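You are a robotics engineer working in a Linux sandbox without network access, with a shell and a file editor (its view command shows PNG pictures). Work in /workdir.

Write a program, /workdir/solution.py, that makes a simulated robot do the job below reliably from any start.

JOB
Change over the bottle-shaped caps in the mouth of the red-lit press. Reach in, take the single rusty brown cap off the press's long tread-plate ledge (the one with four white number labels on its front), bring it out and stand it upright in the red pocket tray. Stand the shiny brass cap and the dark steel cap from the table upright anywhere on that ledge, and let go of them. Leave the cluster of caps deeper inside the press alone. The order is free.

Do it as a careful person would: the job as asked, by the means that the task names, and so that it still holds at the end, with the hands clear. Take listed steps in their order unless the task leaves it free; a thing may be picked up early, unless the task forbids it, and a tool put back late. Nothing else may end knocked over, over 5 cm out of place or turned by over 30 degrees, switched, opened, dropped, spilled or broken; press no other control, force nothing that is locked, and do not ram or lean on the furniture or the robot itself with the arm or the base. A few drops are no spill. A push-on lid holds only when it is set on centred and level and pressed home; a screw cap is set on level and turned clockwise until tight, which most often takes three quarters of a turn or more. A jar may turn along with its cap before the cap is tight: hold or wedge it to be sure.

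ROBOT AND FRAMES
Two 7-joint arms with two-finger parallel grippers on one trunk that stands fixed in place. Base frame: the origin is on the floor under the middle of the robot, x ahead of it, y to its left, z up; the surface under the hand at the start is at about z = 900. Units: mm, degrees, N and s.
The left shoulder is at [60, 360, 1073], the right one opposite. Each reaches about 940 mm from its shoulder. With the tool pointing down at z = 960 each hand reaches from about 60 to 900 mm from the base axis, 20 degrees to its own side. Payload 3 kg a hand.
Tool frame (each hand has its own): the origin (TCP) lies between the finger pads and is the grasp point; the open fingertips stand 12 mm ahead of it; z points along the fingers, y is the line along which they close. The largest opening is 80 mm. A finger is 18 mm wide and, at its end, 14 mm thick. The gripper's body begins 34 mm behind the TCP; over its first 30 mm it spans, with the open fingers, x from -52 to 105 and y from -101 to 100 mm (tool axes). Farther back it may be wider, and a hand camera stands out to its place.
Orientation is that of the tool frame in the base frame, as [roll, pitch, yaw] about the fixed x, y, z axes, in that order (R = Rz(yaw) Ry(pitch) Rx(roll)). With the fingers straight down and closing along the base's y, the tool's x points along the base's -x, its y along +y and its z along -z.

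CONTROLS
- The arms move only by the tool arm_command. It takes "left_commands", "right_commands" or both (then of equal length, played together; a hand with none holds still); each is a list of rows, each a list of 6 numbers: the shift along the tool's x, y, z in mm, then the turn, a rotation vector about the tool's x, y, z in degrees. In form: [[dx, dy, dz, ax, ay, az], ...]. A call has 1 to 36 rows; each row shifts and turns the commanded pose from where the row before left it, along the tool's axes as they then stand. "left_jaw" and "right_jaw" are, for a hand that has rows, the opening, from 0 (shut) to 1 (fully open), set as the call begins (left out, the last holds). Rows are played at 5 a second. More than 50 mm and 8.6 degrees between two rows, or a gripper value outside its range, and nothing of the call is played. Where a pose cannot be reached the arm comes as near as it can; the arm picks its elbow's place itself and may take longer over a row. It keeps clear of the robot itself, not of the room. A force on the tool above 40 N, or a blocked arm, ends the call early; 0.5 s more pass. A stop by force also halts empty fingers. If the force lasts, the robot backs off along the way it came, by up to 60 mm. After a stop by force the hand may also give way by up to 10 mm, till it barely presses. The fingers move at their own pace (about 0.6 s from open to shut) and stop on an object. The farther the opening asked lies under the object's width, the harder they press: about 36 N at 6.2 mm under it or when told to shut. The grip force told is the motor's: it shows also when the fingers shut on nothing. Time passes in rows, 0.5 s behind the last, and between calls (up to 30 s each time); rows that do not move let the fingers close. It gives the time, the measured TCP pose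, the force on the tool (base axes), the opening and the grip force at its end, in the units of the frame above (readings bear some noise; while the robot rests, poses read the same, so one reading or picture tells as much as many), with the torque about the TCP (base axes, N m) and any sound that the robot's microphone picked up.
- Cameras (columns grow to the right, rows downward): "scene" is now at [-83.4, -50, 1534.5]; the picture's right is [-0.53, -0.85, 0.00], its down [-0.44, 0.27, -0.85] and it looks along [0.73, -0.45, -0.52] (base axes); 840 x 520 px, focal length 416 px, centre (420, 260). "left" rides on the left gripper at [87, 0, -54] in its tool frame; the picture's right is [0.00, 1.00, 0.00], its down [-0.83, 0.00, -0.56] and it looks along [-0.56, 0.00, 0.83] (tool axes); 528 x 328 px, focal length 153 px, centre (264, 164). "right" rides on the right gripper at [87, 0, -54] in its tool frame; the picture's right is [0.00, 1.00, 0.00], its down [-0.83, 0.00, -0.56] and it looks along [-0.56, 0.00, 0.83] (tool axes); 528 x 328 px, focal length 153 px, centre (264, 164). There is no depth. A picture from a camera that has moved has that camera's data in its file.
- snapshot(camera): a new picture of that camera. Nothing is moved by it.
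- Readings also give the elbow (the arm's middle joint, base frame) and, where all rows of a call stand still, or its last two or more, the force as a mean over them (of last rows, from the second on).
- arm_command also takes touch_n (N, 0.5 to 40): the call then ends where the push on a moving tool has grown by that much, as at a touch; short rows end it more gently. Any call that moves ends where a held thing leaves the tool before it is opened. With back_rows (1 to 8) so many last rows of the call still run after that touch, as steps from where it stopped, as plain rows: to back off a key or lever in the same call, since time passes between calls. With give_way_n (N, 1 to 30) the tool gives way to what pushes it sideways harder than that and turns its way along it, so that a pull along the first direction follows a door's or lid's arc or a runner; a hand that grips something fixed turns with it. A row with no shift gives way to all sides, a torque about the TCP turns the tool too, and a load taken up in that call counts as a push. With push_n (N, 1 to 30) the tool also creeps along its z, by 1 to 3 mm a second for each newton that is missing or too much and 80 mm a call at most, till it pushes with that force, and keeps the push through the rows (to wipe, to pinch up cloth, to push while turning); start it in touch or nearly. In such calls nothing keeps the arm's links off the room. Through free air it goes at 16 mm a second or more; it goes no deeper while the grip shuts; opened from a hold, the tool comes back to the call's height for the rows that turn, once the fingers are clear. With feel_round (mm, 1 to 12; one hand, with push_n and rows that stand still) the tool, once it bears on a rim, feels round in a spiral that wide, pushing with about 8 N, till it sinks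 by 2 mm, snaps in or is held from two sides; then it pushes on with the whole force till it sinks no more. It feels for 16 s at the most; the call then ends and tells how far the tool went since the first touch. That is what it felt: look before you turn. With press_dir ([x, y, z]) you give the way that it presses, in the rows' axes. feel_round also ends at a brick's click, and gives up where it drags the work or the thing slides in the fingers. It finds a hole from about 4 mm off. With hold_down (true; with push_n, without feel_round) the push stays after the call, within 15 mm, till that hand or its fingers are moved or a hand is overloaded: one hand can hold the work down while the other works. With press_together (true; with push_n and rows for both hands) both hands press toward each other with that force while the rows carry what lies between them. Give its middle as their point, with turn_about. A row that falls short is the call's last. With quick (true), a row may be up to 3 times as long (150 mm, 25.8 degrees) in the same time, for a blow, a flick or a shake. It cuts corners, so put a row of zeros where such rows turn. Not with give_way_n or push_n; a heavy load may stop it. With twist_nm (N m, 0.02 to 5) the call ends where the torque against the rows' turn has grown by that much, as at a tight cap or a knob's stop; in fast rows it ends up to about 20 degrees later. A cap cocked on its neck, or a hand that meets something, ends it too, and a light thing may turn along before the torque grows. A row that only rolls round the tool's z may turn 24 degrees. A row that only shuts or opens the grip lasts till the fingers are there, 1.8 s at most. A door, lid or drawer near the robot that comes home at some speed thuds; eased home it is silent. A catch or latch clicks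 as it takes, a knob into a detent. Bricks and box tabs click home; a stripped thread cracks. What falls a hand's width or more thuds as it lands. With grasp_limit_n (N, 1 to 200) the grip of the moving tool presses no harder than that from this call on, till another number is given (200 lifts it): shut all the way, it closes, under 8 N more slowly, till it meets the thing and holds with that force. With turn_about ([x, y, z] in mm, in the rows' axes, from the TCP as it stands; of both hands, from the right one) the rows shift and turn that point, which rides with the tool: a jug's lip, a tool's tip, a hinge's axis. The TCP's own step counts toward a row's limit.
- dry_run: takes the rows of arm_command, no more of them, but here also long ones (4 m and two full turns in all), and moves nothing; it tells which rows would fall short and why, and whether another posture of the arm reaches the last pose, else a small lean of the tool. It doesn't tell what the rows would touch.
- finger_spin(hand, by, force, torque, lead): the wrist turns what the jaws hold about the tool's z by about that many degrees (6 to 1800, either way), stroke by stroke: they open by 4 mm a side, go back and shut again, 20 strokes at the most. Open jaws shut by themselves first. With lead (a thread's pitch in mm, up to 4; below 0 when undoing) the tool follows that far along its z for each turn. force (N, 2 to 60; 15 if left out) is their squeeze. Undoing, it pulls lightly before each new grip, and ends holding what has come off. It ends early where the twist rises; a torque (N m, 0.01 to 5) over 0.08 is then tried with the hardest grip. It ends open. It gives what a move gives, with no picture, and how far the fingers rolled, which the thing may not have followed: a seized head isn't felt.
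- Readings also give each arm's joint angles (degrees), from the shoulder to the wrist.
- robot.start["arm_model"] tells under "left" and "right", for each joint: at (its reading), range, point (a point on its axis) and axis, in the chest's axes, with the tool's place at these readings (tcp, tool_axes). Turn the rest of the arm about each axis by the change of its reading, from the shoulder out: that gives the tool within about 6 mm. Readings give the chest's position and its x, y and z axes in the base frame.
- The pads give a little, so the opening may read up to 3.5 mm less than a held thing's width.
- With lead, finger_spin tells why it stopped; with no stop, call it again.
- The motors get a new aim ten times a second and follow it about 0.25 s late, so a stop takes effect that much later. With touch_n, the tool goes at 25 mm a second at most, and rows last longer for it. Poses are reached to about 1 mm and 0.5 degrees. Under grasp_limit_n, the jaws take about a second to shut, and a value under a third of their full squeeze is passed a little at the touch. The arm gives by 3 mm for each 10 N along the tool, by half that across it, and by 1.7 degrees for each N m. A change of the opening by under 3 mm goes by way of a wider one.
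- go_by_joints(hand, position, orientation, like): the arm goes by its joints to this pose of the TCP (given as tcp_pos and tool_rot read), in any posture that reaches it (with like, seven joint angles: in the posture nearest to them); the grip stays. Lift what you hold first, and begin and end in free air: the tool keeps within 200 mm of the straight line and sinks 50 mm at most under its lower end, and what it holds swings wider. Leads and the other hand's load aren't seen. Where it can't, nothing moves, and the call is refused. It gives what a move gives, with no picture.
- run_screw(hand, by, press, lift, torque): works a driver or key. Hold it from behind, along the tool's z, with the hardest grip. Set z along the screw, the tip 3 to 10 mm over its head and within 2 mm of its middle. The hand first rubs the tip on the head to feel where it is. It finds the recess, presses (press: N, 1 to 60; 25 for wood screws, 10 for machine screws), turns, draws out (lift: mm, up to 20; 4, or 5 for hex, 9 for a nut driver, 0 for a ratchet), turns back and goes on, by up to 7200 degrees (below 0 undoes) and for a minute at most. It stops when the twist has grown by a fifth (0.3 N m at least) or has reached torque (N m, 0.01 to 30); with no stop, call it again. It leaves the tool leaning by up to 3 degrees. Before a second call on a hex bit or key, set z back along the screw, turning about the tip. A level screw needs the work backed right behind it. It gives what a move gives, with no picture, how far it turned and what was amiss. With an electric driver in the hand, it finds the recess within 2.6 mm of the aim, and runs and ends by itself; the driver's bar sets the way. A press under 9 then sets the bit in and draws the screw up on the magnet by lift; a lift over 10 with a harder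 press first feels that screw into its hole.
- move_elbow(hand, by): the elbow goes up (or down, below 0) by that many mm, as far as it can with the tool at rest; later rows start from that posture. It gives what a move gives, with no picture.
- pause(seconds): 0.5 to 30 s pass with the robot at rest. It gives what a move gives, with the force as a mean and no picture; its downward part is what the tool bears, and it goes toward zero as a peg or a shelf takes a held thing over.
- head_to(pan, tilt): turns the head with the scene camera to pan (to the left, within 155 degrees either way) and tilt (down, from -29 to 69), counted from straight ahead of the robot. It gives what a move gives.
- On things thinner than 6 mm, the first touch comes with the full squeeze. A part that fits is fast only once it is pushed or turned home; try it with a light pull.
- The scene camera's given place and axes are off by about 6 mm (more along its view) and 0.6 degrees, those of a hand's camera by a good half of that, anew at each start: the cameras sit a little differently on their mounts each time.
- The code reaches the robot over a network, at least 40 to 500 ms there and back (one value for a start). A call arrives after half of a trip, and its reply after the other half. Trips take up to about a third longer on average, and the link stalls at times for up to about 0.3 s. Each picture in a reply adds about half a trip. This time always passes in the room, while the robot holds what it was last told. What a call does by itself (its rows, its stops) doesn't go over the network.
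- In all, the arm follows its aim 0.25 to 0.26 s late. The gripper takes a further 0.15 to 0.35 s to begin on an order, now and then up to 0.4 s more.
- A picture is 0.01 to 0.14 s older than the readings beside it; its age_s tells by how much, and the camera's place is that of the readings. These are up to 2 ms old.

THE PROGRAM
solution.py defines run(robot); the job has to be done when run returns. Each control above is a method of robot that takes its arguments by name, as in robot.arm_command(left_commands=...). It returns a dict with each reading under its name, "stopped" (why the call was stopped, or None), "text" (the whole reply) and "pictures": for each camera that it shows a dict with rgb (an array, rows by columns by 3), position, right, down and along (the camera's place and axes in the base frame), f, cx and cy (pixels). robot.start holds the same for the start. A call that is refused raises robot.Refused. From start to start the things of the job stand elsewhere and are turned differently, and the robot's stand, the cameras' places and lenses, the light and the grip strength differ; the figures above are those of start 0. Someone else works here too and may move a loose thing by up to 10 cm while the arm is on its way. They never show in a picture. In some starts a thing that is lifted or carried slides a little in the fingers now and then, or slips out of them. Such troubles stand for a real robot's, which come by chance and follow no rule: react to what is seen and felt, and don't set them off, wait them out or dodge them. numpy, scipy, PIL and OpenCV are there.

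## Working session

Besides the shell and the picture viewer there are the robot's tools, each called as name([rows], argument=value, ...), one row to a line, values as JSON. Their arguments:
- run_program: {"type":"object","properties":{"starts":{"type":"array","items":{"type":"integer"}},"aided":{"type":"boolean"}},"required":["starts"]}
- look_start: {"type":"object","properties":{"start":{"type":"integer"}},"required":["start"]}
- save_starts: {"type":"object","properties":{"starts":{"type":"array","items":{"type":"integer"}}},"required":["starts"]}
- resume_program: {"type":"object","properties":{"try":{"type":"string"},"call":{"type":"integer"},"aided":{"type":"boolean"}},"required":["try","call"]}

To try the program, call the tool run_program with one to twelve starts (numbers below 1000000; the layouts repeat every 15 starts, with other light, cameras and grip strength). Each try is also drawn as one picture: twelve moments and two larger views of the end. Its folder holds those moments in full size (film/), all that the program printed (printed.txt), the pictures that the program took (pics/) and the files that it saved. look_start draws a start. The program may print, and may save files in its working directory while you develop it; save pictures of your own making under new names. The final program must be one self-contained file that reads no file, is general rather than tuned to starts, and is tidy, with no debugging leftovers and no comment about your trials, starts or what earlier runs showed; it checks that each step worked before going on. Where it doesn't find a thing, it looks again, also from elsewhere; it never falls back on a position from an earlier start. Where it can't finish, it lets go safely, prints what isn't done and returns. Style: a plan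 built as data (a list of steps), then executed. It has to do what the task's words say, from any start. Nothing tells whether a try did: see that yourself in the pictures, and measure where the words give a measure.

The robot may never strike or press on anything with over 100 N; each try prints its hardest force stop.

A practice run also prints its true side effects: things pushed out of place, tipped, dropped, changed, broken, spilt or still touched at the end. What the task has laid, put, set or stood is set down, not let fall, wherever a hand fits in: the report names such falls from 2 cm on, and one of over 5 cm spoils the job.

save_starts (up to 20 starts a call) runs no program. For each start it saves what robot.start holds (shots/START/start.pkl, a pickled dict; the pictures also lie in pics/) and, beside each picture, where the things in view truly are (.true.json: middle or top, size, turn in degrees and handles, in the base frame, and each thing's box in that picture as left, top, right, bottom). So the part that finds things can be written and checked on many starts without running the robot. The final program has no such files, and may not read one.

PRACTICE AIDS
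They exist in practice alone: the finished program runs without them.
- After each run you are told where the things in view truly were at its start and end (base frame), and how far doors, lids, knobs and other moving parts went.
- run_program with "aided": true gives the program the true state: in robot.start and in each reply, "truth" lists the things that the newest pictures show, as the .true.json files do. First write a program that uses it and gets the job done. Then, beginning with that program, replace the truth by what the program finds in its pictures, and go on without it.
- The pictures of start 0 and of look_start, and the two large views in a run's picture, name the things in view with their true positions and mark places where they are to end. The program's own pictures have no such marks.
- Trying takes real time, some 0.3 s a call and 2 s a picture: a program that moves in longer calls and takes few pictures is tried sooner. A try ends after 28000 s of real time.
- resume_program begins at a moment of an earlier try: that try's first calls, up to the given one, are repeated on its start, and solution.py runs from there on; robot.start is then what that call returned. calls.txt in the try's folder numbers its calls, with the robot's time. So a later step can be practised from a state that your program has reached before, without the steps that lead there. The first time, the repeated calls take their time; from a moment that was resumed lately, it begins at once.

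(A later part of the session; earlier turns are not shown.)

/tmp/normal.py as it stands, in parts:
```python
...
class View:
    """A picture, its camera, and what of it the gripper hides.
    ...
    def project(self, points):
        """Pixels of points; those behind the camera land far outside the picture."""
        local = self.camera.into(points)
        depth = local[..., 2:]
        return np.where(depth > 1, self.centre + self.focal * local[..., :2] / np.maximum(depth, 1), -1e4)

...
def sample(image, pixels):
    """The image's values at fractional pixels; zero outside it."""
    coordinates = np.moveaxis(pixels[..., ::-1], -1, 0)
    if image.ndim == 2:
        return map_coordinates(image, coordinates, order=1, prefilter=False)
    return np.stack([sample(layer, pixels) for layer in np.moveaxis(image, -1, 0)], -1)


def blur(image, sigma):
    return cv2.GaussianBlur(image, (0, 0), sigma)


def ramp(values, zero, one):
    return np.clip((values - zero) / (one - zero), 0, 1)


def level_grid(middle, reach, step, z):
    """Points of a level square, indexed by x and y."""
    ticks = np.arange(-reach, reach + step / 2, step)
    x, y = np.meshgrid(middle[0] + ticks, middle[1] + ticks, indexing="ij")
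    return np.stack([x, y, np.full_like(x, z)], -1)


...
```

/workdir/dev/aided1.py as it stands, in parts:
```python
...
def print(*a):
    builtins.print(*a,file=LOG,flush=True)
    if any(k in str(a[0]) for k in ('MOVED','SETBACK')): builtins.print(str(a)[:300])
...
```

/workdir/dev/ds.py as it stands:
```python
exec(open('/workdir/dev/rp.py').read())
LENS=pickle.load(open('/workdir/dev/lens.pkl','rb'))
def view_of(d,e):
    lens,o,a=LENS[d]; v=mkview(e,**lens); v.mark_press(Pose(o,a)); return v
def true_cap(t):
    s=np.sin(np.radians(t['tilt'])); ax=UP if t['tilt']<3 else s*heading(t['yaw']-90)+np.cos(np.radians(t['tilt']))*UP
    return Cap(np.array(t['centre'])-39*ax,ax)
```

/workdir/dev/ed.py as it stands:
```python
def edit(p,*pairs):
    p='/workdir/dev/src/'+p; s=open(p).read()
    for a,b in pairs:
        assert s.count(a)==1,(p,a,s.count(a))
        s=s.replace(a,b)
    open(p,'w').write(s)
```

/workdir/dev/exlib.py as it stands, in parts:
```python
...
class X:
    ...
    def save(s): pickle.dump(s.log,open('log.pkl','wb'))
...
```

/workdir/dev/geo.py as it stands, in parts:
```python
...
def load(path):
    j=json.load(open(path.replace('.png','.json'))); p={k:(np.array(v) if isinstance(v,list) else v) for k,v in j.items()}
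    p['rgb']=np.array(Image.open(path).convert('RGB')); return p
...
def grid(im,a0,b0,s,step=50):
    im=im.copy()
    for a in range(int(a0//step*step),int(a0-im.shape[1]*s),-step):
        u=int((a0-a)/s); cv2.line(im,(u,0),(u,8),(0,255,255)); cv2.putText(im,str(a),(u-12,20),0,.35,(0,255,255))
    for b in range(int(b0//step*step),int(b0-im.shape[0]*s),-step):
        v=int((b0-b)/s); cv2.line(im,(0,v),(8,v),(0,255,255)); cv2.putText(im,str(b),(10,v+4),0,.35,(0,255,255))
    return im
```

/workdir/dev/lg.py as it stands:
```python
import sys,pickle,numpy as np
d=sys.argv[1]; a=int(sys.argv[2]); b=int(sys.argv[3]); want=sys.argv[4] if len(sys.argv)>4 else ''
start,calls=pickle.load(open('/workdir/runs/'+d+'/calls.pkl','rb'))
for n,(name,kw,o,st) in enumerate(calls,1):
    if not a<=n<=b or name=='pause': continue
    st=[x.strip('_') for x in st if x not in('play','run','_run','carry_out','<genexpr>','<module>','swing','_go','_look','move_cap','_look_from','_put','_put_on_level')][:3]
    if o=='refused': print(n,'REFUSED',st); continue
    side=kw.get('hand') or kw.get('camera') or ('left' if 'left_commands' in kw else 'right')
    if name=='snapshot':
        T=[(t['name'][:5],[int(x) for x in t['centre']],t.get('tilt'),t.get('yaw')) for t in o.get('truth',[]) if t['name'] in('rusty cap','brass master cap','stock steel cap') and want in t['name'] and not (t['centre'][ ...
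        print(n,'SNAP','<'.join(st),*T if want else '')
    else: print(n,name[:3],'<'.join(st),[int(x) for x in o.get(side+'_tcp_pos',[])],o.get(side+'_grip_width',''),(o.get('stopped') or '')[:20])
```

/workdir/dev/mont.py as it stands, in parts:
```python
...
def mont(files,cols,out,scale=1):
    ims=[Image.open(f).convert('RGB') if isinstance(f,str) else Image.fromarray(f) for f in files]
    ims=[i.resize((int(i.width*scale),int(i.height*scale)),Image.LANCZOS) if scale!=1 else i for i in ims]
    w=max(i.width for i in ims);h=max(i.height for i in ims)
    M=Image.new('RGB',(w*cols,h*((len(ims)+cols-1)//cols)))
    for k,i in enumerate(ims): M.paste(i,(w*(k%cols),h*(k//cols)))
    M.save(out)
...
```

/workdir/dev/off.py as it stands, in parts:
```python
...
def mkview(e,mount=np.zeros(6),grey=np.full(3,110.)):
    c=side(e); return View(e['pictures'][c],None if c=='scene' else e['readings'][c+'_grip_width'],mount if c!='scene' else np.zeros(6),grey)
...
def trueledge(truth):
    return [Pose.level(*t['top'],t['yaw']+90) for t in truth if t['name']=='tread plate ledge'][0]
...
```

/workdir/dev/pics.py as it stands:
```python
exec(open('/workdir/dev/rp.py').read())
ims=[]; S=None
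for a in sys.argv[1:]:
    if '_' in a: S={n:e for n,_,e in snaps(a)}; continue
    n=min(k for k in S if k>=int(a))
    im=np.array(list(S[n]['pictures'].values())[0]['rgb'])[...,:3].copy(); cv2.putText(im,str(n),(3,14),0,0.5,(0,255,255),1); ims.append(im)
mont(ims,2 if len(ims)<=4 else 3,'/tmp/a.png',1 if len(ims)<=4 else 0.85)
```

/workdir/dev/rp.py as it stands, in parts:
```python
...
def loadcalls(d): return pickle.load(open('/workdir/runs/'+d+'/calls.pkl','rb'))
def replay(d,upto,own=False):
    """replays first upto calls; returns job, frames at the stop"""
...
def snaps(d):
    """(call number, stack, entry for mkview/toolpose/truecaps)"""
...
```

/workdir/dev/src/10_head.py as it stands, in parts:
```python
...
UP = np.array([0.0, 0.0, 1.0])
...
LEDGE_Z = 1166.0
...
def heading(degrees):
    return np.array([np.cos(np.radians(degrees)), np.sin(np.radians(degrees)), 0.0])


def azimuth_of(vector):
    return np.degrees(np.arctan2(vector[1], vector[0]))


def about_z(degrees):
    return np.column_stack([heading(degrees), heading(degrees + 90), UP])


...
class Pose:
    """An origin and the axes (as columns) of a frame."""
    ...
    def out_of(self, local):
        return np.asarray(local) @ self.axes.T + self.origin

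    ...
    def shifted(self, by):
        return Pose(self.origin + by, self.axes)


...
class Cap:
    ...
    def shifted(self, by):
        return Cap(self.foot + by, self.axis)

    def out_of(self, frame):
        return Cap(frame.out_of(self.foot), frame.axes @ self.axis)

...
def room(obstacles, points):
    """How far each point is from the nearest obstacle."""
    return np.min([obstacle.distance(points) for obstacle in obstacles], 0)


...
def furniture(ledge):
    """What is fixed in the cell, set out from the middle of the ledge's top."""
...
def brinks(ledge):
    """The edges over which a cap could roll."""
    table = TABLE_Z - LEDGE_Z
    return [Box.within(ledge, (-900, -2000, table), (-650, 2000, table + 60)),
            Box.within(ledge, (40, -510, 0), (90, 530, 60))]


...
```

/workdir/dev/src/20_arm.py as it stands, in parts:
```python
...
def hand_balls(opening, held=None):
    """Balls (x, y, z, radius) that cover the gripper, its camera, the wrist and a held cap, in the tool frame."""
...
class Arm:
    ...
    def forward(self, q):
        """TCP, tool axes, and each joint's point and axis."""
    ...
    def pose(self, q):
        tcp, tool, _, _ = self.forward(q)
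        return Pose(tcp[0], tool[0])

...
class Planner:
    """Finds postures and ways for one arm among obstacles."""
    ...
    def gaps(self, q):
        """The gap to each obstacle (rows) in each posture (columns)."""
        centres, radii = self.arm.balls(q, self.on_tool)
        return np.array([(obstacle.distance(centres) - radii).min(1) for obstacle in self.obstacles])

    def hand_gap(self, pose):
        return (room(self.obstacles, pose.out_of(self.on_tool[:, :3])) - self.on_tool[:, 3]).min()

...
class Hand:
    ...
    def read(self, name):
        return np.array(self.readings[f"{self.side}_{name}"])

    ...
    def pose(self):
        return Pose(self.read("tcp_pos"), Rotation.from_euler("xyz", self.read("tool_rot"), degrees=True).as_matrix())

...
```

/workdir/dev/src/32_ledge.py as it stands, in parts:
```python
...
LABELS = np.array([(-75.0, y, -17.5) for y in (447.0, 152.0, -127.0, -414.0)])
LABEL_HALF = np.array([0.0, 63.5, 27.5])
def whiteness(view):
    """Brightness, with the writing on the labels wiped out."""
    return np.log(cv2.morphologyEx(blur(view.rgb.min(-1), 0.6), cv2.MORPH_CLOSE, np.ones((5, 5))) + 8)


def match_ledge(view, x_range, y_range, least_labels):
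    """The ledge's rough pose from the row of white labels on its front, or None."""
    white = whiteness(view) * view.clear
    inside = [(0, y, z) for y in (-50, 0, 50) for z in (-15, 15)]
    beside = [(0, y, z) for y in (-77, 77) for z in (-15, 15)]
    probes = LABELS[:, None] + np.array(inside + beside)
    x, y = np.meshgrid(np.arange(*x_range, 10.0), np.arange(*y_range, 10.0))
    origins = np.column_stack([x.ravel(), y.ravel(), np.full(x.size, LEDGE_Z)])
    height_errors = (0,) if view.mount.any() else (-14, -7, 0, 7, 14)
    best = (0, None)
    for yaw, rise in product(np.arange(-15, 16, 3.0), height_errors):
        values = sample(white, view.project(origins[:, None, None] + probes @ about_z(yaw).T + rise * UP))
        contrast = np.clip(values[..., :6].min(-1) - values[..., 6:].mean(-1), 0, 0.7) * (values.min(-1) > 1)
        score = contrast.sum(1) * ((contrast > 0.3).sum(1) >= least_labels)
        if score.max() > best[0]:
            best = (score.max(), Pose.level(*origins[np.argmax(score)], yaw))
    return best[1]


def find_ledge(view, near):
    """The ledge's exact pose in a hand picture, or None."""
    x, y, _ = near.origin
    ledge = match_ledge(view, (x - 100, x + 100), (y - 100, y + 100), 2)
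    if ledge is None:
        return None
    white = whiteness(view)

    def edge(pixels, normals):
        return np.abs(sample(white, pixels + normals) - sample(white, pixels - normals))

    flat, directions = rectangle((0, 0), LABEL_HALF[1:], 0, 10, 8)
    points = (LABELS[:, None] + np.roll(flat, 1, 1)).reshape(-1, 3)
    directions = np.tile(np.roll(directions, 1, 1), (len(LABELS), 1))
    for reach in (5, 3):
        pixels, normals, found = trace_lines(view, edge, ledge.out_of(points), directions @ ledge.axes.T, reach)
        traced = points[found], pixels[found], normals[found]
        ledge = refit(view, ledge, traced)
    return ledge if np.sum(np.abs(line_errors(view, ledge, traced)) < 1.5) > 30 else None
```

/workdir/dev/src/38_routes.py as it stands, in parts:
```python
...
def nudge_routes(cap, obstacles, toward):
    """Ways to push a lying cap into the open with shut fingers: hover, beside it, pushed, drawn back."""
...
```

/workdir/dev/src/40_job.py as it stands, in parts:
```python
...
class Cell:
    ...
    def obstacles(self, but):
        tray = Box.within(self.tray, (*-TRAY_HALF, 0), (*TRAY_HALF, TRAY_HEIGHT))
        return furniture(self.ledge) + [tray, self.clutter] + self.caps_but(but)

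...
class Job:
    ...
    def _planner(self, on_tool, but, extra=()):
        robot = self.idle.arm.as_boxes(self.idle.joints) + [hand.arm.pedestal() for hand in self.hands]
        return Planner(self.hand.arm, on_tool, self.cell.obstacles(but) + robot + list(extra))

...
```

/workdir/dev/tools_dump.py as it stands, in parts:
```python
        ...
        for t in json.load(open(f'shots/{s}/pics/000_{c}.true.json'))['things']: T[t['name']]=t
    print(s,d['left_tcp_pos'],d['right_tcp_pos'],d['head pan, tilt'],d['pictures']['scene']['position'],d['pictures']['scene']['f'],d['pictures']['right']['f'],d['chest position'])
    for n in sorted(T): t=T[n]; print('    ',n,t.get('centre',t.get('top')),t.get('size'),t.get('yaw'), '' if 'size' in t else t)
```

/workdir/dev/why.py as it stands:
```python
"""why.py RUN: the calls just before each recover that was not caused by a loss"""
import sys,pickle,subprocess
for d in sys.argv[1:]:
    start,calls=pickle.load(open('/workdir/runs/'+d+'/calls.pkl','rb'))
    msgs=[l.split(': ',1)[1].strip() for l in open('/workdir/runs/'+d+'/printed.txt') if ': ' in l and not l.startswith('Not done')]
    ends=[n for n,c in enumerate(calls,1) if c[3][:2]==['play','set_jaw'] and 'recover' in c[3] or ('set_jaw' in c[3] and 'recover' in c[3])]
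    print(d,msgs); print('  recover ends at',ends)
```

```bash
cd /workdir/dev; cat > t42.py <<'E'
exec(open('/workdir/dev/rp.py').read())
import io,contextlib
with contextlib.redirect_stdout(io.StringIO()): job,fr=replay('019_start141',256,own=True)
m=sys.modules['sol']
start,calls=loadcalls('019_start141')
F=m.furniture(job.cell.ledge)
P=m.Planner(job.hand.arm,m.hand_balls(80,job.held),F)
print(job.cell.ledge)
print('route',fr['_go']['route'][0].origin,fr['_go']['route'][0].axes[:,2], np.degrees(fr['_go']['posture']), len(fr['_go']['way']))
print('from',np.degrees(job.hand.joints))
for n in (257,258,259,262,267,273,278,502,508,513):
    o=calls[n-1][2]; q=np.radians(o['left_joint angles']); 
    tcp,tool,pts,ax=job.hand.arm.forward(q)
    print(n,o['left_tcp_pos'],'F',o['left_wrist_force'],'T',o['left_wrist_torque'],'gauge gap',P.gaps(q[None])[10].round(),'z',tool[0,:,2].round(2),'elbow',pts[0,3].round(),'wrist',pts[0,4].round(),'j7',pts[0,6].round())
    print('   ',o['left_joint angles'])
E
python t42.py; ls ../runs/019_start141/film; python pics.py 019_start141 270 275
```

```text
Pose(origin=array([ 905.29,  363.72, 1166.  ]), axes=array([[ 1.,  0.,  0.],
       [-0.,  1.,  0.],
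       [ 0.,  0.,  1.]]))
route [ 431.13  -75.77 1048.59] [ 0.59  0.   -0.81] [ 61.13  -1.21  -6.67 129.75 -49.37  39.59 -89.67] 1
from [   5.8   17.9  -11.6  107.8  -39.9   34.7 -105.2]
257 [508.0, -27.5, 1049.5] F [0.4, -0.5, -3.1] T [0.01, -0.06, 0.0] gauge gap [147.] z [ 0.59  0.08 -0.8 ] elbow [ 124.  294. 1386.] wrist [ 373.   43. 1215.] j7 [ 449.  -35. 1130.]
    [48.1, 1.7, -2.7, 126.3, -49.0, 39.1, -90.8]
258 [502.6, -21.9, 1051.8] F [1.0, 2.4, -1.1] T [-0.17, 0.1, -0.08] gauge gap [150.] z [ 0.59  0.1  -0.8 ] elbow [ 120.  298. 1388.] wrist [ 367.   45. 1218.] j7 [ 444.  -31. 1131.]
    [48.1, 0.6, -2.3, 127.2, -49.6, 40.6, -89.2]
259 [500.0, -20.2, 1053.0] F [0.2, -0.1, -1.9] T [0.03, 0.08, 0.03] gauge gap [150.] z [ 0.59  0.11 -0.8 ] elbow [ 118.  300. 1389.] wrist [ 364.   44. 1219.] j7 [ 441.  -31. 1132.]
    [48.2, 0.2, -2.1, 127.5, -49.6, 41.2, -88.5]
262 [479.2, -17.1, 1050.6] F [2.9, 1.3, -2.3] T [-0.21, 0.35, 0.01] gauge gap [153.] z [ 0.53  0.1  -0.85] elbow [ 109.  308. 1392.] wrist [ 352.   49. 1223.] j7 [ 428.  -27. 1135.]
    [48.4, -2.0, -1.5, 129.5, -42.3, 42.0, -91.6]
267 [471.8, -8.2, 1077.4] F [0.2, 1.4, 1.4] T [-0.05, 0.04, -0.01] gauge gap [161.] z [ 0.5   0.1  -0.86] elbow [  95.  323. 1395.] wrist [ 343.   55. 1250.] j7 [ 423.  -18. 1164.]
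    [47.9, -5.6, -0.7, 129.4, -37.3, 45.6, -97.8]
273 [421.2, -21.6, 1131.4] F [4.3, 0.8, -0.4] T [0.17, 0.24, 0.29] gauge gap [152.] z [-0.34  0.1  -0.93] elbow [ 144.  282. 1379.] wrist [ 431.   16. 1352.] j7 [ 455.  -32. 1224.]
    [43.0, 5.8, -0.1, 100.2, 9.4, 92.6, 19.3]
278 [308.4, 18.6, 1088.8] F [6.3, 0.9, 1.4] T [-0.05, 0.26, 0.42] gauge gap [189.] z [-0.11  0.28 -0.95] elbow [  55.  337. 1399.] wrist [ 281.   28. 1312.] j7 [ 319.   -9. 1184.]
    [39.9, -12.3, 14.9, 126.8, -1.5, 82.2, -18.6]
502 [442.9, -18.8, 1136.7] F [4.1, 2.9, 1.3] T [-0.18, 0.21, 0.01] gauge gap [141.] z [ 0.46  0.22 -0.86] elbow [  85.  327. 1397.] wrist [ 313.   17. 1317.] j7 [ 396.  -41. 1223.]
    [54.3, -7.3, -0.7, 121.1, -34.1, 64.2, -71.6]
508 [250.3, 28.1, 1058.8] F [0.4, -0.1, -0.5] T [0.01, 0.0, -0.01] gauge gap [175.] z [ 0.1   0.36 -0.93] elbow [  11.  357. 1396.] wrist [ 192.   29. 1276.] j7 [ 240.   -8. 1152.]
    [40.3, -19.6, 24.7, 138.0, -6.8, 76.2, -38.1]
513 [249.6, 39.4, 1054.2] F [1.3, 0.4, -0.5] T [0.01, 0.0, 0.04] gauge gap [180.] z [ 0.14  0.38 -0.91] elbow [   1.  360. 1394.] wrist [ 183.   35. 1269.] j7 [ 236.    1. 1145.]
    [38.8, -21.3, 26.7, 140.2, -8.3, 75.8, -40.9]
00_0s.png
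01_40s.png
02_81s.png
03_127s.png
04_193s.png
05_276s.png
06_345s.png
07_474s.png
08_652s.png
09_810s.png
10_949s.png
11_1090s.png
```

```bash
cd /workdir/dev; cat t31.py; cat > t43.py <<'E'
exec(open('/workdir/dev/rp.py').read())
start,calls=loadcalls('019_start141')
print([ (c[0],c[1]) for c in calls[:6] if c[0] in('head_to','snapshot')])
v=View(start['pictures']['scene'])
L=match_ledge(v,(650,1150),(-900,1100),4); print(L)
im=np.array(start['pictures']['scene']['rgb'])[...,:3].copy()
if L:
  for l in LABELS:
    P=v.project(L.out_of(l+LABEL_HALF*np.array([[0,1,1],[0,1,-1],[0,-1,-1],[0,-1,1]])))
    cv2.polylines(im,[np.round(P).astype(np.int32)],True,(0,255,0),1)
Image.fromarray(im).resize((1260,780)).save('/tmp/a.png')
E
python t43.py
```

```text
exec(open('/workdir/dev/ds.py').read())
S=pickle.load(open('/tmp/scenes.pkl','rb'))
def match2(view, x_range, y_range, least_labels, rises, kth):
    white = whiteness(view) * view.clear
    inside = [(0, y, z) for y in (-50, 0, 50) for z in (-15, 15)]
    beside = [(0, y, z) for y in (-77, 77) for z in (-15, 15)]
    probes = LABELS[:, None] + np.array(inside + beside)
    x, y = np.meshgrid(np.arange(*x_range, 10.0), np.arange(*y_range, 10.0))
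    origins = np.column_stack([x.ravel(), y.ravel(), np.full(x.size, LEDGE_Z)])
    best = (0, None)
    for yaw,rise in product(np.arange(-15, 16, 3.0),rises):
        values = sample(white, view.project(origins[:, None, None] + probes @ about_z(yaw).T+rise*UP))
        contrast = np.clip(np.sort(values[..., :6],-1)[...,kth] - values[..., 6:].mean(-1), 0, 0.7) * (values.min(-1) > 1)
        score = contrast.sum(1) * ((contrast > 0.3).sum(1) >= least_labels)
        if score.max() > best[0]:
            best = (score.max(), Pose.level(*origins[np.argmax(score)], yaw),contrast[np.argmax(score)].min())
    return best
R=[]
for n,p,L,T in S:
    if '_start' in n and n.count('_')<2 and '125' not in n: continue
    v=View(p); L=Pose(*L); row=[n]
    for rises,kth in (((0,),0),((-12,0,12),0)):
        b=match2(v,(750,1050),(L.origin[1]-400,L.origin[1]+400),4,rises,kth)
        row.append(None if b[1] is None else (*(b[1].origin-L.origin)[:2].round(),round(b[1].yaw),round(float(b[2]),2)))
    R.append(row)
for k in (1,2):
    X=np.array([r[k] for r in R if r[k]]); print(len(X),'of',len(R),'max err',np.abs(X[:,:3]).max(0),'contrast pct',np.percentile(X[:,3],[0,10,50]))
for r in R:
    if not r[1] or not r[2] or max(abs(r[2][0]),abs(r[2][1]))>30: print(r[0],[None if x is None else [float(y) for y in x] for x in r[1:]])
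[('snapshot', {'camera': 'left'})]
Pose(origin=array([ 890.,  340., 1166.]), axes=array([[ 1.  ,  0.05,  0.  ],
       [-0.05,  1.  ,  0.  ],
       [ 0.  ,  0.  ,  1.  ]]))
```

View /tmp/a.png

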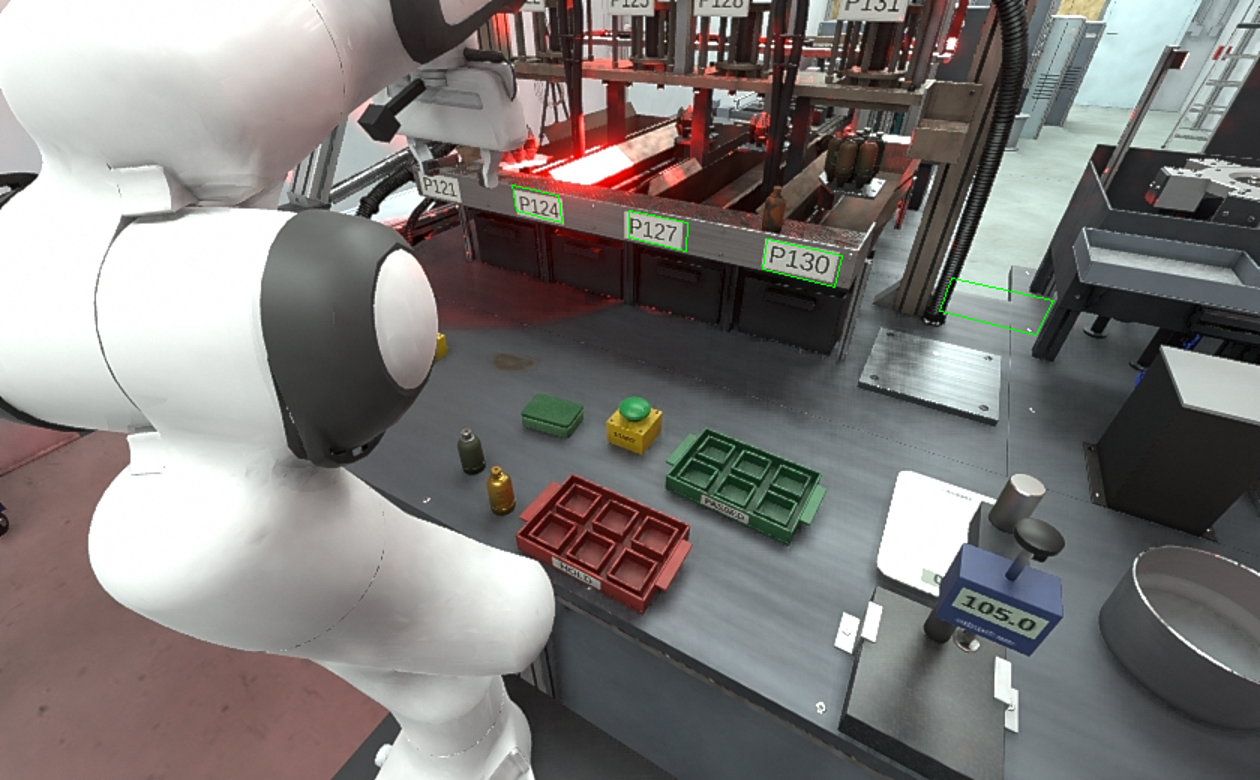

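```bash
cd /workdir/dev; ls -la /tmp/scenes.pkl; grep -l scenes.pkl *.py; cat t30.py 2>/dev/null | head -30; cat ds.py | head -40
```

```text
-rw-r--r-- 1 agent agent 209876726 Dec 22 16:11 /tmp/scenes.pkl
t29.py
t30.py
t31.py
exec(open('/workdir/dev/ds.py').read())
S=pickle.load(open('/tmp/scenes.pkl','rb'))
def contrasts(view,L):
    white = whiteness(view) * view.clear
    inside = [(0, y, z) for y in (-50, 0, 50) for z in (-15, 15)]
    beside = [(0, y, z) for y in (-77, 77) for z in (-15, 15)]
    probes = LABELS[:, None] + np.array(inside + beside)
    o=level_grid(L.origin,40,10,LEDGE_Z).reshape(-1,3)
    values=sample(white,view.project(o[:,None,None]+probes))
    c=np.clip(values[..., :6].min(-1) - values[..., 6:].mean(-1), 0, 0.7) * (values.min(-1) > 1)
    k=np.argmax(c.sum(1)); return c[k],values[k,:,:6].mean(1)
out=[]
for n,p,L,T in S:
    v=View(p); L=Pose(*L); c,b=contrasts(v,L); out.append((np.sort(c)[1],n,c.round(2),np.exp(b).round()))
for r in sorted(out,key=lambda r:r[0])[:25]: print(r[1:])
print(np.percentile([r[0] for r in out],[0,10,50,90]))
exec(open('/workdir/dev/rp.py').read())
LENS=pickle.load(open('/workdir/dev/lens.pkl','rb'))
def view_of(d,e):
    lens,o,a=LENS[d]; v=mkview(e,**lens); v.mark_press(Pose(o,a)); return v
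def true_cap(t):
    s=np.sin(np.radians(t['tilt'])); ax=UP if t['tilt']<3 else s*heading(t['yaw']-90)+np.cos(np.radians(t['tilt']))*UP
    return Cap(np.array(t['centre'])-39*ax,ax)
```

```bash
cd /workdir/dev; cat t29.py | head -30; cat > t44.py <<'E'
exec(open('/workdir/dev/ds.py').read())
S=pickle.load(open('/tmp/scenes.pkl','rb'))
print(len(S),[n for n,*_ in S][:400:12])
E
python t44.py
```

```text
exec(open('/workdir/dev/ds.py').read())
import json
S=[]
for s in sorted(os.listdir('/workdir/shots'),key=int):
    st=pickle.load(open(f'/workdir/shots/{s}/start.pkl','rb')); T=json.load(open(f'/workdir/shots/{s}/pics/000_scene.true.json'))
    T=T if isinstance(T,list) else T.get('things',T)
    S.append(('shot'+s,st['pictures']['scene'],trueledge(T),T))
for d in sorted(os.listdir('/workdir/runs')):
    if d<'010' or not os.path.exists(f'/workdir/runs/{d}/calls.pkl'): continue
    start,calls=loadcalls(d); L=trueledge(start['truth'])
    S.append((d,start['pictures']['scene'],L,start['truth']))
    for n,st,e in snaps(d):
        if side(e)=='scene': S.append((f'{d}_{n}',e['pictures']['scene'],L,start['truth']))
pickle.dump([(n,p,(L.origin,L.axes),T) for n,p,L,T in S],open('/tmp/scenes.pkl','wb')); print(len(S))
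160 ['shot0', 'shot12', 'shot304', 'shot316', 'shot328', 'shot340', 'shot352', '010_start2', '011_start19', '012_start103', '013_start117_4', '014_start122', '014_start125_16', '014_start129_4']
```

```bash
cd /workdir/dev; sed -i "s/if d<'010' or/if d<'010' or d[:3] in ('015','016','017','018') or/" t29.py; python t29.py; cat > t44.py <<'E'
exec(open('/workdir/dev/ds.py').read())
S=pickle.load(open('/tmp/scenes.pkl','rb'))
inside = [(0, y, z) for y in (-50, 0, 50) for z in (-15, 15)]
beside = [(0, y, z) for y in (-77, 77) for z in (-15, 15)]
text=[(0,y,0) for y in (-36,-12,12,36)]
probes = LABELS[:, None] + np.array(inside + beside+text)
def feats(view,o,yaw,rise,white,ink):
    px=view.project(o[:,None,None]+probes@about_z(yaw).T+rise*UP)
    values=sample(white,px[:,:,:10]); k=sample(ink,px[:,:,10:])
    c=np.clip(values[..., :6].min(-1) - values[..., 6:].mean(-1), 0, 0.7) * (values.min(-1) > 1)
    return c,k
R=[]
for n,p,L,T in S:
    v=View(p); L=Pose(*L); white=whiteness(v); ink=blur(white-np.log(v.rgb.min(-1)+8),1.5)
    o=level_grid(L.origin,40,10,LEDGE_Z).reshape(-1,3); best=(-1,)
    for rise in (-14,-7,0,7,14):
        c,k=feats(v,o,0,rise,white,ink); i=np.argmax(c.sum(1))
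        if c[i].sum()>best[0]: best=(c[i].sum(),c[i],k[i])
    R.append((n,best[1],best[2]))
    if n=='019_start141':
        print(best); print(feats(v,np.array([[890,340,1166.]]),-3,0,white,ink))
C=np.array([r[1] for r in R]); K=np.array([r[2] for r in R])
ok=C>0.3
print('visible',ok.sum(0),len(R),'all four',ok.all(1).sum())
for j in range(4): print(j,'contrast',np.percentile(C[ok[:,j],j],[0,5,50]),'ink mean',np.percentile(K[ok[:,j],j].mean(-1),[0,2,10,50,100]),'ink min',np.percentile(K[ok[:,j],j].min(-1),[0,2,10,50]))
E
python t44.py
```

```text
175
(np.float32(2.2223358), array([0.46, 0.58, 0.59, 0.59], dtype=float32), array([[0.22, 0.13, 0.22, 0.25],
       [0.19, 0.11, 0.2 , 0.3 ],
       [0.11, 0.09, 0.19, 0.28],
       [0.4 , 0.1 , 0.14, 0.31]], dtype=float32))
(array([[0.58, 0.52, 0.58, 0.7 ]], dtype=float32), array([[[0.18, 0.14, 0.25, 0.28],
        [0.24, 0.28, 0.15, 0.29],
        [0.14, 0.24, 0.39, 0.23],
        [0.02, 0.02, 0.01, 0.01]]], dtype=float32))
visible [120 166 170 167] 175 all four 111
0 contrast [0.42 0.53 0.62] ink mean [0.06 0.12 0.15 0.27 0.92] ink min [0.01 0.01 0.02 0.12]
1 contrast [0.31 0.52 0.58] ink mean [0.07 0.13 0.19 0.33 0.83] ink min [0.03 0.03 0.05 0.14]
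2 contrast [0.4  0.54 0.58] ink mean [0.1  0.12 0.15 0.3  0.9 ] ink min [0.03 0.04 0.06 0.17]
3 contrast [0.48 0.56 0.61] ink mean [0.15 0.17 0.21 0.31 0.73] ink min [0.04 0.06 0.08 0.16]
```

```bash
cd /workdir/dev; cat > /tmp/e.py <<'E'
exec(open('/workdir/dev/ed.py').read())
edit('32_ledge.py',
('''    """The ledge's rough pose from the row of white labels on its front, or None."""
    white = whiteness(view) * view.clear
    inside = [(0, y, z) for y in (-50, 0, 50) for z in (-15, 15)]
    beside = [(0, y, z) for y in (-77, 77) for z in (-15, 15)]
    probes = LABELS[:, None] + np.array(inside + beside)
''','''    """The ledge's rough pose from the row of white labels on its front, or None.

    A label is brighter than what is beside it and has writing on it; one that is missing counts against a pose.
    """
    white = whiteness(view)
    ink = blur(white - np.log(view.rgb.min(-1) + 8), 1.5)
    inside = [(0, y, z) for y in (-50, 0, 50) for z in (-15, 15)]
    beside = [(0, y, z) for y in (-77, 77) for z in (-15, 15)]
    writing = [(0, y, 0) for y in range(-36, 37, 12)]
    probes = LABELS[:, None] + np.array(inside + beside + writing)
'''),
('''        values = sample(white, view.project(origins[:, None, None] + probes @ about_z(yaw).T + rise * UP))
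        contrast = np.clip(values[..., :6].min(-1) - values[..., 6:].mean(-1), 0, 0.7) * (values.min(-1) > 1)
        score = contrast.sum(1) * ((contrast > 0.3).sum(1) >= least_labels)
''','''        pixels = view.project(origins[:, None, None] + probes @ about_z(yaw).T + rise * UP)
        inner, outer, written = np.split(pixels, np.cumsum([len(inside), len(beside)]), axis=2)
        contrast = np.clip(sample(white, inner).min(-1) - sample(white, outer).mean(-1), 0, 0.6)
        likeness = contrast * ramp(sample(ink, written).mean(-1), 0.03, 0.08) - 0.3
        likeness *= sample(view.clear, outer).min(-1) > 0.99
        score = likeness.sum(1) * ((likeness > 0).sum(1) >= least_labels)
'''),
("(y - 100, y + 100), 2)","(y - 400, y + 400), 2)"))
E
python /tmp/e.py; cat > t45.py <<'E'
exec(open('/workdir/dev/ds.py').read())
S=pickle.load(open('/tmp/scenes.pkl','rb'))
t=time.time(); E=[]
for n,p,L,T in S:
    L=Pose(*L); r=match_ledge(View(p),(650,1150),(-900,1100),4)
    if r is None: continue
    e=(r.origin-L.origin)[:2]; E.append([*e,r.yaw-L.yaw])
    if np.abs(e).max()>45: print(n,e)
print(len(E),'of',len(S),np.abs(E).max(0),(time.time()-t)/len(S))
E
cat > t46.py <<'E'
exec(open('/workdir/dev/ds.py').read())
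E=[];N=0
for d in sorted(os.listdir('/workdir/runs')):
    if d<'010' or d[:3] in ('015','016','017','018') or not os.path.exists(f'/workdir/runs/{d}/calls.pkl'): continue
    start,calls=loadcalls(d); L=trueledge(start['truth'])
    if d not in LENS: continue
    for n,st,e in snaps(d):
        if 'measure_ledge' in st:
            v=mkview(e,**LENS[d][0]); N+=1
            for off in (0,286,-286):
                r=find_ledge(v,L.shifted(np.array([20,off+15,0])))
                if r is None: print(d,n,off,None); continue
                er=(r.origin-L.origin)[:2]; E.append([*er,r.yaw-L.yaw])
                if np.abs(er).max()>8: print(d,n,off,er)
print(N,len(E),np.abs(E).max(0))
E
cat mkset.py | head -30; python mkset.py >/dev/null 2>&1; (python t45.py > /tmp/o45 2>&1 &) ; python t46.py; sleep 200; cat /tmp/o45
```

```text
"""cache: per run lens+ledge, and every snapshot's entry with its stack"""
exec(open('/workdir/dev/rp.py').read())
import io,contextlib
C=pickle.load(open('lens.pkl','rb')) if os.path.exists('lens.pkl') else {}
for d in sorted(os.listdir('/workdir/runs')):
    if d<'008' or d in C or not os.path.exists(f'/workdir/runs/{d}/calls.pkl'): continue
    try:
        start,calls=loadcalls(d)
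        if 'truth' not in start: continue
        n=[i for i,c in enumerate(calls) if 'move_cap' in c[3]][0]
        with contextlib.redirect_stdout(io.StringIO()): job,_=replay(d,n,own=True)
        C[d]=(getattr(job,"lens",None) or job.hand.lens,job.cell.ledge.origin,job.cell.ledge.axes); print(d,end=' ')
    except Exception as e: print(d,'fail',repr(e)[:60])
pickle.dump(C,open('lens.pkl','wb'))
010_start4 19 0 [  -0.84 -281.26]
011_start10 19 0 [  -0.66 -285.71]
011_start10 19 -286 [  -0.83 -285.49]
011_start103 18 286 [ -4.59 285.16]
011_start103 18 -286 [  -1.17 -282.43]
012_start103 18 -286 [  -0.57 -284.89]
012_start7 20 0 [   1.36 -288.11]
013_start113 19 0 [  -0.11 -285.64]
013_start117 22 0 [   1.94 -285.84]
014_start123 21 0 [   0.94 -282.62]
014_start123 21 -286 [   3.23 -572.61]
014_start127 20 0 [   0.03 -285.87]
014_start129 23 -286 [  -0.1  -282.79]
019_start125 19 0 [  -0.44 -286.88]
56 168 [  4.59 572.61   0.66]
```

```bash
cd /workdir/dev; cat /tmp/o45; cat > t47.py <<'E'
exec(open('/workdir/dev/ds.py').read())
ims=[]
for d,k in (('010_start4',19),('013_start113',19),('014_start123',21),('019_start141',19)):
    start,calls=loadcalls(d); L=trueledge(start['truth'])
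    n,st,e=[s for s in snaps(d) if 'measure_ledge' in s[1]][0]
    v=mkview(e,**LENS[d][0]); im=v.rgb.astype(np.uint8).copy()
    for l in LABELS:
        P=v.project(L.out_of(l+LABEL_HALF*np.array([[0,1,1],[0,1,-1],[0,-1,-1],[0,-1,1]])))
        cv2.polylines(im,[np.round(P).astype(np.int32)],True,(0,255,0),1)
    ims.append(im)
mont(ims,2,'/tmp/a.png',1.2)
E
python t47.py
```

```text
(no output)
```

View /tmp/a.png

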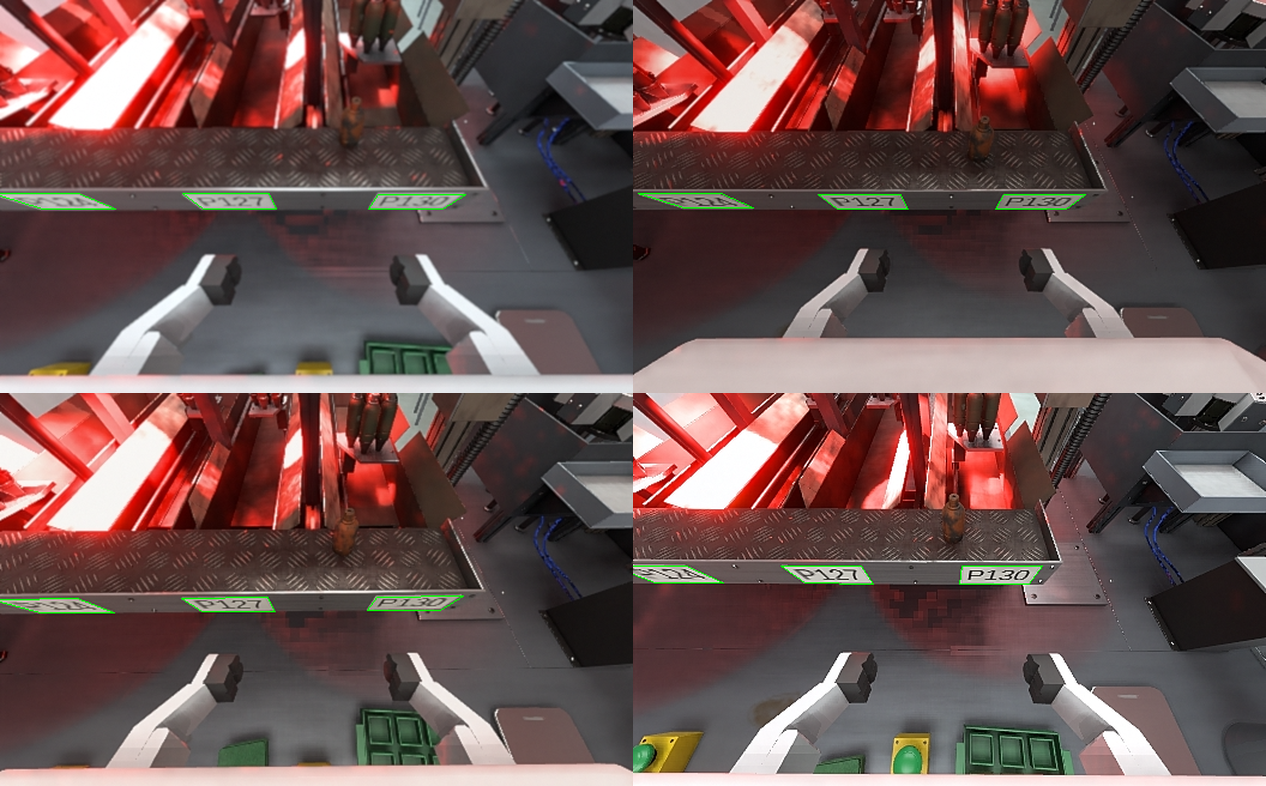

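```bash
cd /workdir/dev; sed -i 's/(y - 400, y + 400), 2)/(y - 100, y + 100), 2)/' src/32_ledge.py; sed -i 's/for off in (0,286,-286)/for off in (0,-40)/' t46.py; python t46.py; cat /tmp/o45; pgrep -f t45.py
```

```text
56 112 [3.63 2.54 0.66]
4803
```

```bash
cd /workdir/dev; python why.py 019_start121 | tail -1; python lg.py 019_start121 100 150 rusty | cut -c1-130 | grep -v "go_ inspect"; cat /tmp/o45
```

```text
  recover ends at [35, 84, 107, 157, 168, 176, 184, 192, 200, 202, 216, 285, 293, 301, 303, 311, 319, 327, 329, 337, 345, 353, 355]
100 arm creep<close_on_lying<pick [633, -23, 920] 54.2 
101 arm set_jaw<grip<close_on_lying [633, -23, 920] 36.5 
102 arm glide<pick [632, -23, 962] 36.5 
103 arm glide<pick [651, -22, 1056] 36.5 
105 SNAP check_hold<pick ('rusty', [640, -24, 1054], 90, -84.0)
106 go_ hover<put_on_table [544, -31, 1101] 0.0 
107 arm set_jaw<recover [544, -31, 1101] 79.7 
108 go_ survey<search<locate [494, -103, 1158] 79.7 
110 SNAP survey<search<locate ('rusty', [444, 204, 918], 90, 7.0)
113 SNAP inspect<search<locate ('rusty', [444, 204, 918], 90, 7.0)
117 SNAP inspect<search<locate ('rusty', [444, 204, 918], 90, 7.0)
118 go_ go_to_grasp<pick [395, 204, 1136] 79.7 
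119 go_ go_to_grasp<pick [410, 251, 1017] 79.7 
121 SNAP pick ('rusty', [444, 204, 918], 90, 7.0)
122 arm set_jaw<close_on_lying<pick [410, 251, 1017] 79.7 
123 arm glide<close_on_lying<pick [428, 230, 959] 79.7 
124 arm creep<close_on_lying<pick [441, 217, 919] 79.7 
125 arm set_jaw<grip<close_on_lying [442, 217, 918] 35.2 
126 arm glide<pick [441, 217, 960] 35.2 
127 arm glide<pick [411, 252, 1047] 35.2 
129 SNAP check_hold<pick ('rusty', [426, 236, 1048], 90, 42.0)
130 go_ hover<put_on_table [561, -14, 1056] 35.2 
132 SNAP check_hold<hover<put_on_table ('rusty', [584, -14, 1057], 90, 90.0)
133 arm glide<hover<put_on_table [609, -13, 969] 35.2 
134 arm creep<touch_down<put_on_table [609, -12, 918] 35.2 stopped in row 27 (r
135 arm set_jaw<release<put_on_table [609, -13, 918] 79.6 
136 arm glide<release<put_on_table [562, -13, 1017] 79.6 
139 SNAP inspect<locate ('rusty', [632, -19, 918], 90, 90.0)
142 SNAP inspect<locate ('rusty', [632, -19, 918], 90, 90.0)
143 go_ go_to_grasp<pick [602, -29, 1073] 79.6 
144 go_ go_to_grasp<pick [660, -19, 1026] 79.6 
146 SNAP pick ('rusty', [632, -19, 918], 90, 90.0)
147 arm set_jaw<close_on_lying<pick [660, -19, 1027] 53.5 
148 arm glide<close_on_lying<pick [648, -19, 963] 53.5 
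149 arm creep<close_on_lying<pick [641, -22, 919] 53.5 
150 arm set_jaw<grip<close_on_lying [641, -22, 919] 36.5 
```

```bash
cd /workdir/dev; python lg.py 019_start121 151 178 rusty | cut -c1-130 | grep -v "go_ inspect"; python pics.py 019_start121 160 163 166 171; cat /tmp/o45
```

```text
151 arm glide<pick [640, -22, 960] 36.5 
152 arm glide<pick [661, -20, 1059] 36.5 
154 SNAP check_hold<pick ('rusty', [651, -20, 1058], 90, 89.0)
155 go_ hover<put_on_table [587, -32, 1051] 36.5 
156 go_ hover<put_on_table [548, -36, 1064] 0.1 stopped (right hand)
157 arm set_jaw<recover [548, -35, 1064] 79.8 
158 go_ survey<search<locate [493, -3, 1159] 79.8 
160 SNAP survey<search<locate ('rusty', [470, -96, 918], 90, 108.0)
163 SNAP inspect<search<locate ('rusty', [470, -96, 918], 90, 108.0)
166 SNAP inspect<search<locate ('rusty', [470, -96, 918], 90, 108.0)
167 arm glide<recover [298, -36, 1038] 79.8 
168 arm set_jaw<recover [298, -36, 1038] 79.8 
171 SNAP inspect<locate ('rusty', [470, -96, 918], 90, 108.0)
174 SNAP inspect<locate ('rusty', [470, -96, 918], 90, 108.0)
175 arm glide<recover [298, -37, 1037] 79.8 
176 arm set_jaw<recover [298, -37, 1037] 79.8 
```

View /tmp/a.png

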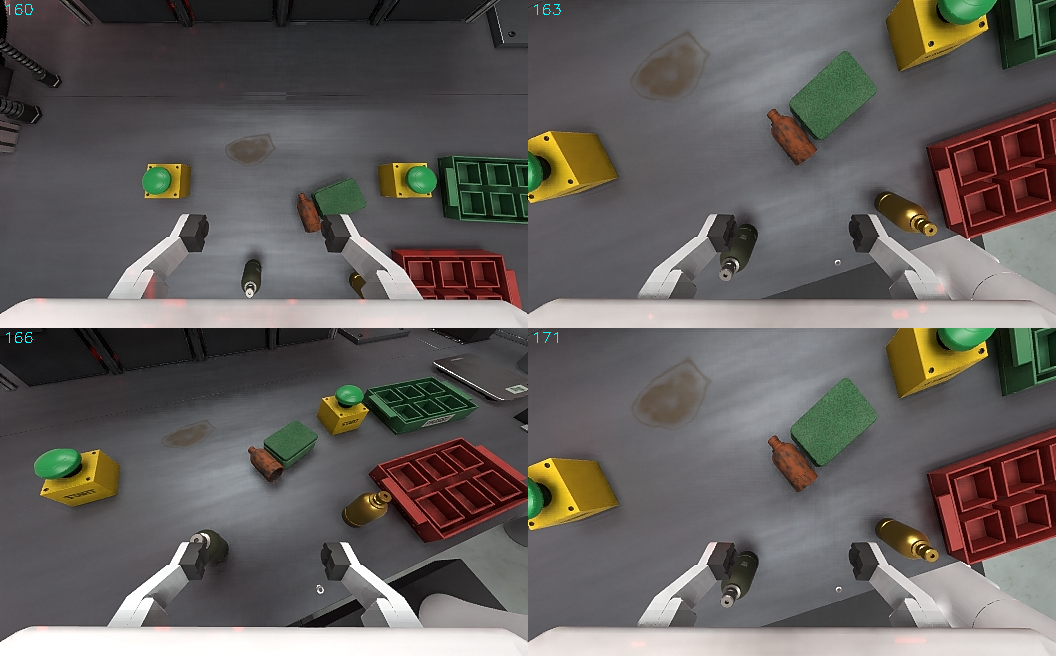

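```bash
cd /workdir/dev; cat > t48.py <<'E'
exec(open('/workdir/dev/rp.py').read())
import io,contextlib
with contextlib.redirect_stdout(io.StringIO()): job,fr=replay('019_start121',166,own=True)
m=sys.modules['sol']
cap=job.cell.caps['rusty']; print(cap,cap.middle)
obs=job.cell.obstacles('rusty')+m.brinks(job.cell.ledge)
outline=cap.foot+np.outer((10,30,50),cap.axis)+5*UP
print('outline',m.room(obs,outline))
for turn in (0,90,180,270):
    az=azimuth_of(cap.axis)+turn
    print(turn,m.room(obs,outline+np.linspace(0,130,14)[:,None,None]*heading(az)).min(1).round())
R=m.nudge_routes(cap,obs,job.hand.home); P=job._planner(m.hand_balls(0),'rusty')
print(len(R)); 
for r,p in R[::3]: print(r[1].origin.round(),r[2].origin.round(),r[1].axes[:,2].round(1),[round(P.hand_gap(x)) for x in r],round(p))
c=job.cell.clutter; i,j=np.round((cap.middle-c.grid[0,0])[:2]/6).astype(int)
for row in c.taken[i+12:i-12:-1,j+10:j-24:-1]: print(''.join('#' if x else '.' for x in row))
E
python t48.py; cat /tmp/o45
```

```text
Cap(foot=array([ 430.59, -111.6 ,  918.2 ]), axis=array([0.94, 0.34, 0.  ])) [467.24 -98.26 918.2 ]
outline [23.2  13.38 10.35]
0 [10. 12. 10. 12. 10. 13. 16. 21. 23. 23. 23. 23. 23. 23.]
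90 [10. 20. 23. 23. 23. 23. 23. 23. 23. 23. 23. 23. 23. 23.]
180 [10. 12. 13. 17. 23. 23. 23. 23. 23. 23. 23. 23. 23. 23.]
270 [10. -7. -7. -7. -7. -7. -7. -7. -7. -7. -7. -7. -7.  4.]
108
[ 410. -119.  920.] [ 450. -104.  920.] [ 0.  0. -1.] [91, 5, -4, 87] 85
[ 410. -119.  920.] [ 450. -104.  920.] [-0. -0. -1.] [91, 5, -4, 87] 85
[ 410. -119.  920.] [ 450. -104.  920.] [-0.2  0.5 -0.8] [64, -6, -7, 63] 85
[ 410. -119.  920.] [474. -96. 920.] [ 0.  0. -1.] [91, 5, -9, 85] 52
[ 410. -119.  920.] [474. -96. 920.] [-0. -0. -1.] [91, 5, -9, 85] 52
[ 410. -119.  920.] [474. -96. 920.] [-0.2  0.5 -0.8] [64, -6, -8, 63] 52
[ 410. -119.  920.] [502. -86. 920.] [ 0.  0. -1.] [91, 5, -2, 85] 41
[ 410. -119.  920.] [502. -86. 920.] [-0. -0. -1.] [91, 5, -2, 85] 41
[ 410. -119.  920.] [502. -86. 920.] [-0.2  0.5 -0.8] [64, -6, -6, 64] 41
[ 410. -119.  920.] [540. -72. 920.] [ 0.  0. -1.] [91, 5, 5, 92] 48
[ 410. -119.  920.] [540. -72. 920.] [-0. -0. -1.] [91, 5, 5, 92] 48
[ 410. -119.  920.] [540. -72. 920.] [-0.2  0.5 -0.8] [64, -6, -4, 64] 48
[ 481. -136.  920.] [466. -96. 920.] [-0.  0. -1.] [85, -25, 1, 85] 68
[ 481. -136.  920.] [466. -96. 920.] [ 0. -0. -1.] [85, -25, 1, 85] 68
[ 481. -136.  920.] [466. -96. 920.] [-0.5 -0.2 -0.8] [69, -24, -10, 71] 68
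[ 481. -136.  920.] [458. -72. 920.] [-0.  0. -1.] [85, -25, 5, 88] 38
[ 481. -136.  920.] [458. -72. 920.] [ 0. -0. -1.] [85, -25, 5, 88] 38
[ 481. -136.  920.] [458. -72. 920.] [-0.5 -0.2 -0.8] [69, -24, 6, 75] 38
[ 481. -136.  920.] [447. -44. 920.] [-0.  0. -1.] [85, -25, 5, 99] 44
[ 481. -136.  920.] [447. -44. 920.] [ 0. -0. -1.] [85, -25, 5, 99] 44
[ 481. -136.  920.] [447. -44. 920.] [-0.5 -0.2 -0.8] [69, -24, 6, 87] 44
[ 481. -136.  920.] [434.  -6. 920.] [-0.  0. -1.] [85, -25, 5, 89] 51
[ 481. -136.  920.] [434.  -6. 920.] [ 0. -0. -1.] [85, -25, -4, 89] 51
[ 481. -136.  920.] [434.  -6. 920.] [-0.5 -0.2 -0.8] [69, -24, 6, 66] 51
[525. -77. 920.] [484. -92. 920.] [-0. -0. -1.] [91, 5, -9, 86] 82
[525. -77. 920.] [484. -92. 920.] [ 0.  0. -1.] [91, 5, -9, 86] 82
[525. -77. 920.] [484. -92. 920.] [ 0.2 -0.5 -0.8] [58, 6, -3, 47] 82
[525. -77. 920.] [ 461. -101.  920.] [-0. -0. -1.] [91, 5, -8, 85] 45
[525. -77. 920.] [ 461. -101.  920.] [ 0.  0. -1.] [91, 5, -8, 85] 45
[525. -77. 920.] [ 461. -101.  920.] [ 0.2 -0.5 -0.8] [58, 6, -2, 45] 45
[525. -77. 920.] [ 432. -111.  920.] [-0. -0. -1.] [91, 5, 2, 86] 33
[525. -77. 920.] [ 432. -111.  920.] [ 0.  0. -1.] [91, 5, 2, 86] 33
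[525. -77. 920.] [ 432. -111.  920.] [ 0.2 -0.5 -0.8] [58, 6, 6, 45] 33
[525. -77. 920.] [ 395. -125.  920.] [-0. -0. -1.] [91, 5, 5, 91] 47
[525. -77. 920.] [ 395. -125.  920.] [ 0.  0. -1.] [91, 5, 5, 91] 47
[525. -77. 920.] [ 395. -125.  920.] [ 0.2 -0.5 -0.8] [58, 6, 6, 46] 47
.......................######.....
....................##########....
.................#############....
...............###############....
..............#################...
.............##################...
.............##################...
...........####################...
...........####################...
...........####################...
...........###################....
............#################.....
............################......
.............#############........
...............########...........
................#####.............
................###...............
..................................
..................................
..................................
..................................
..................................
..................................
..................................
```

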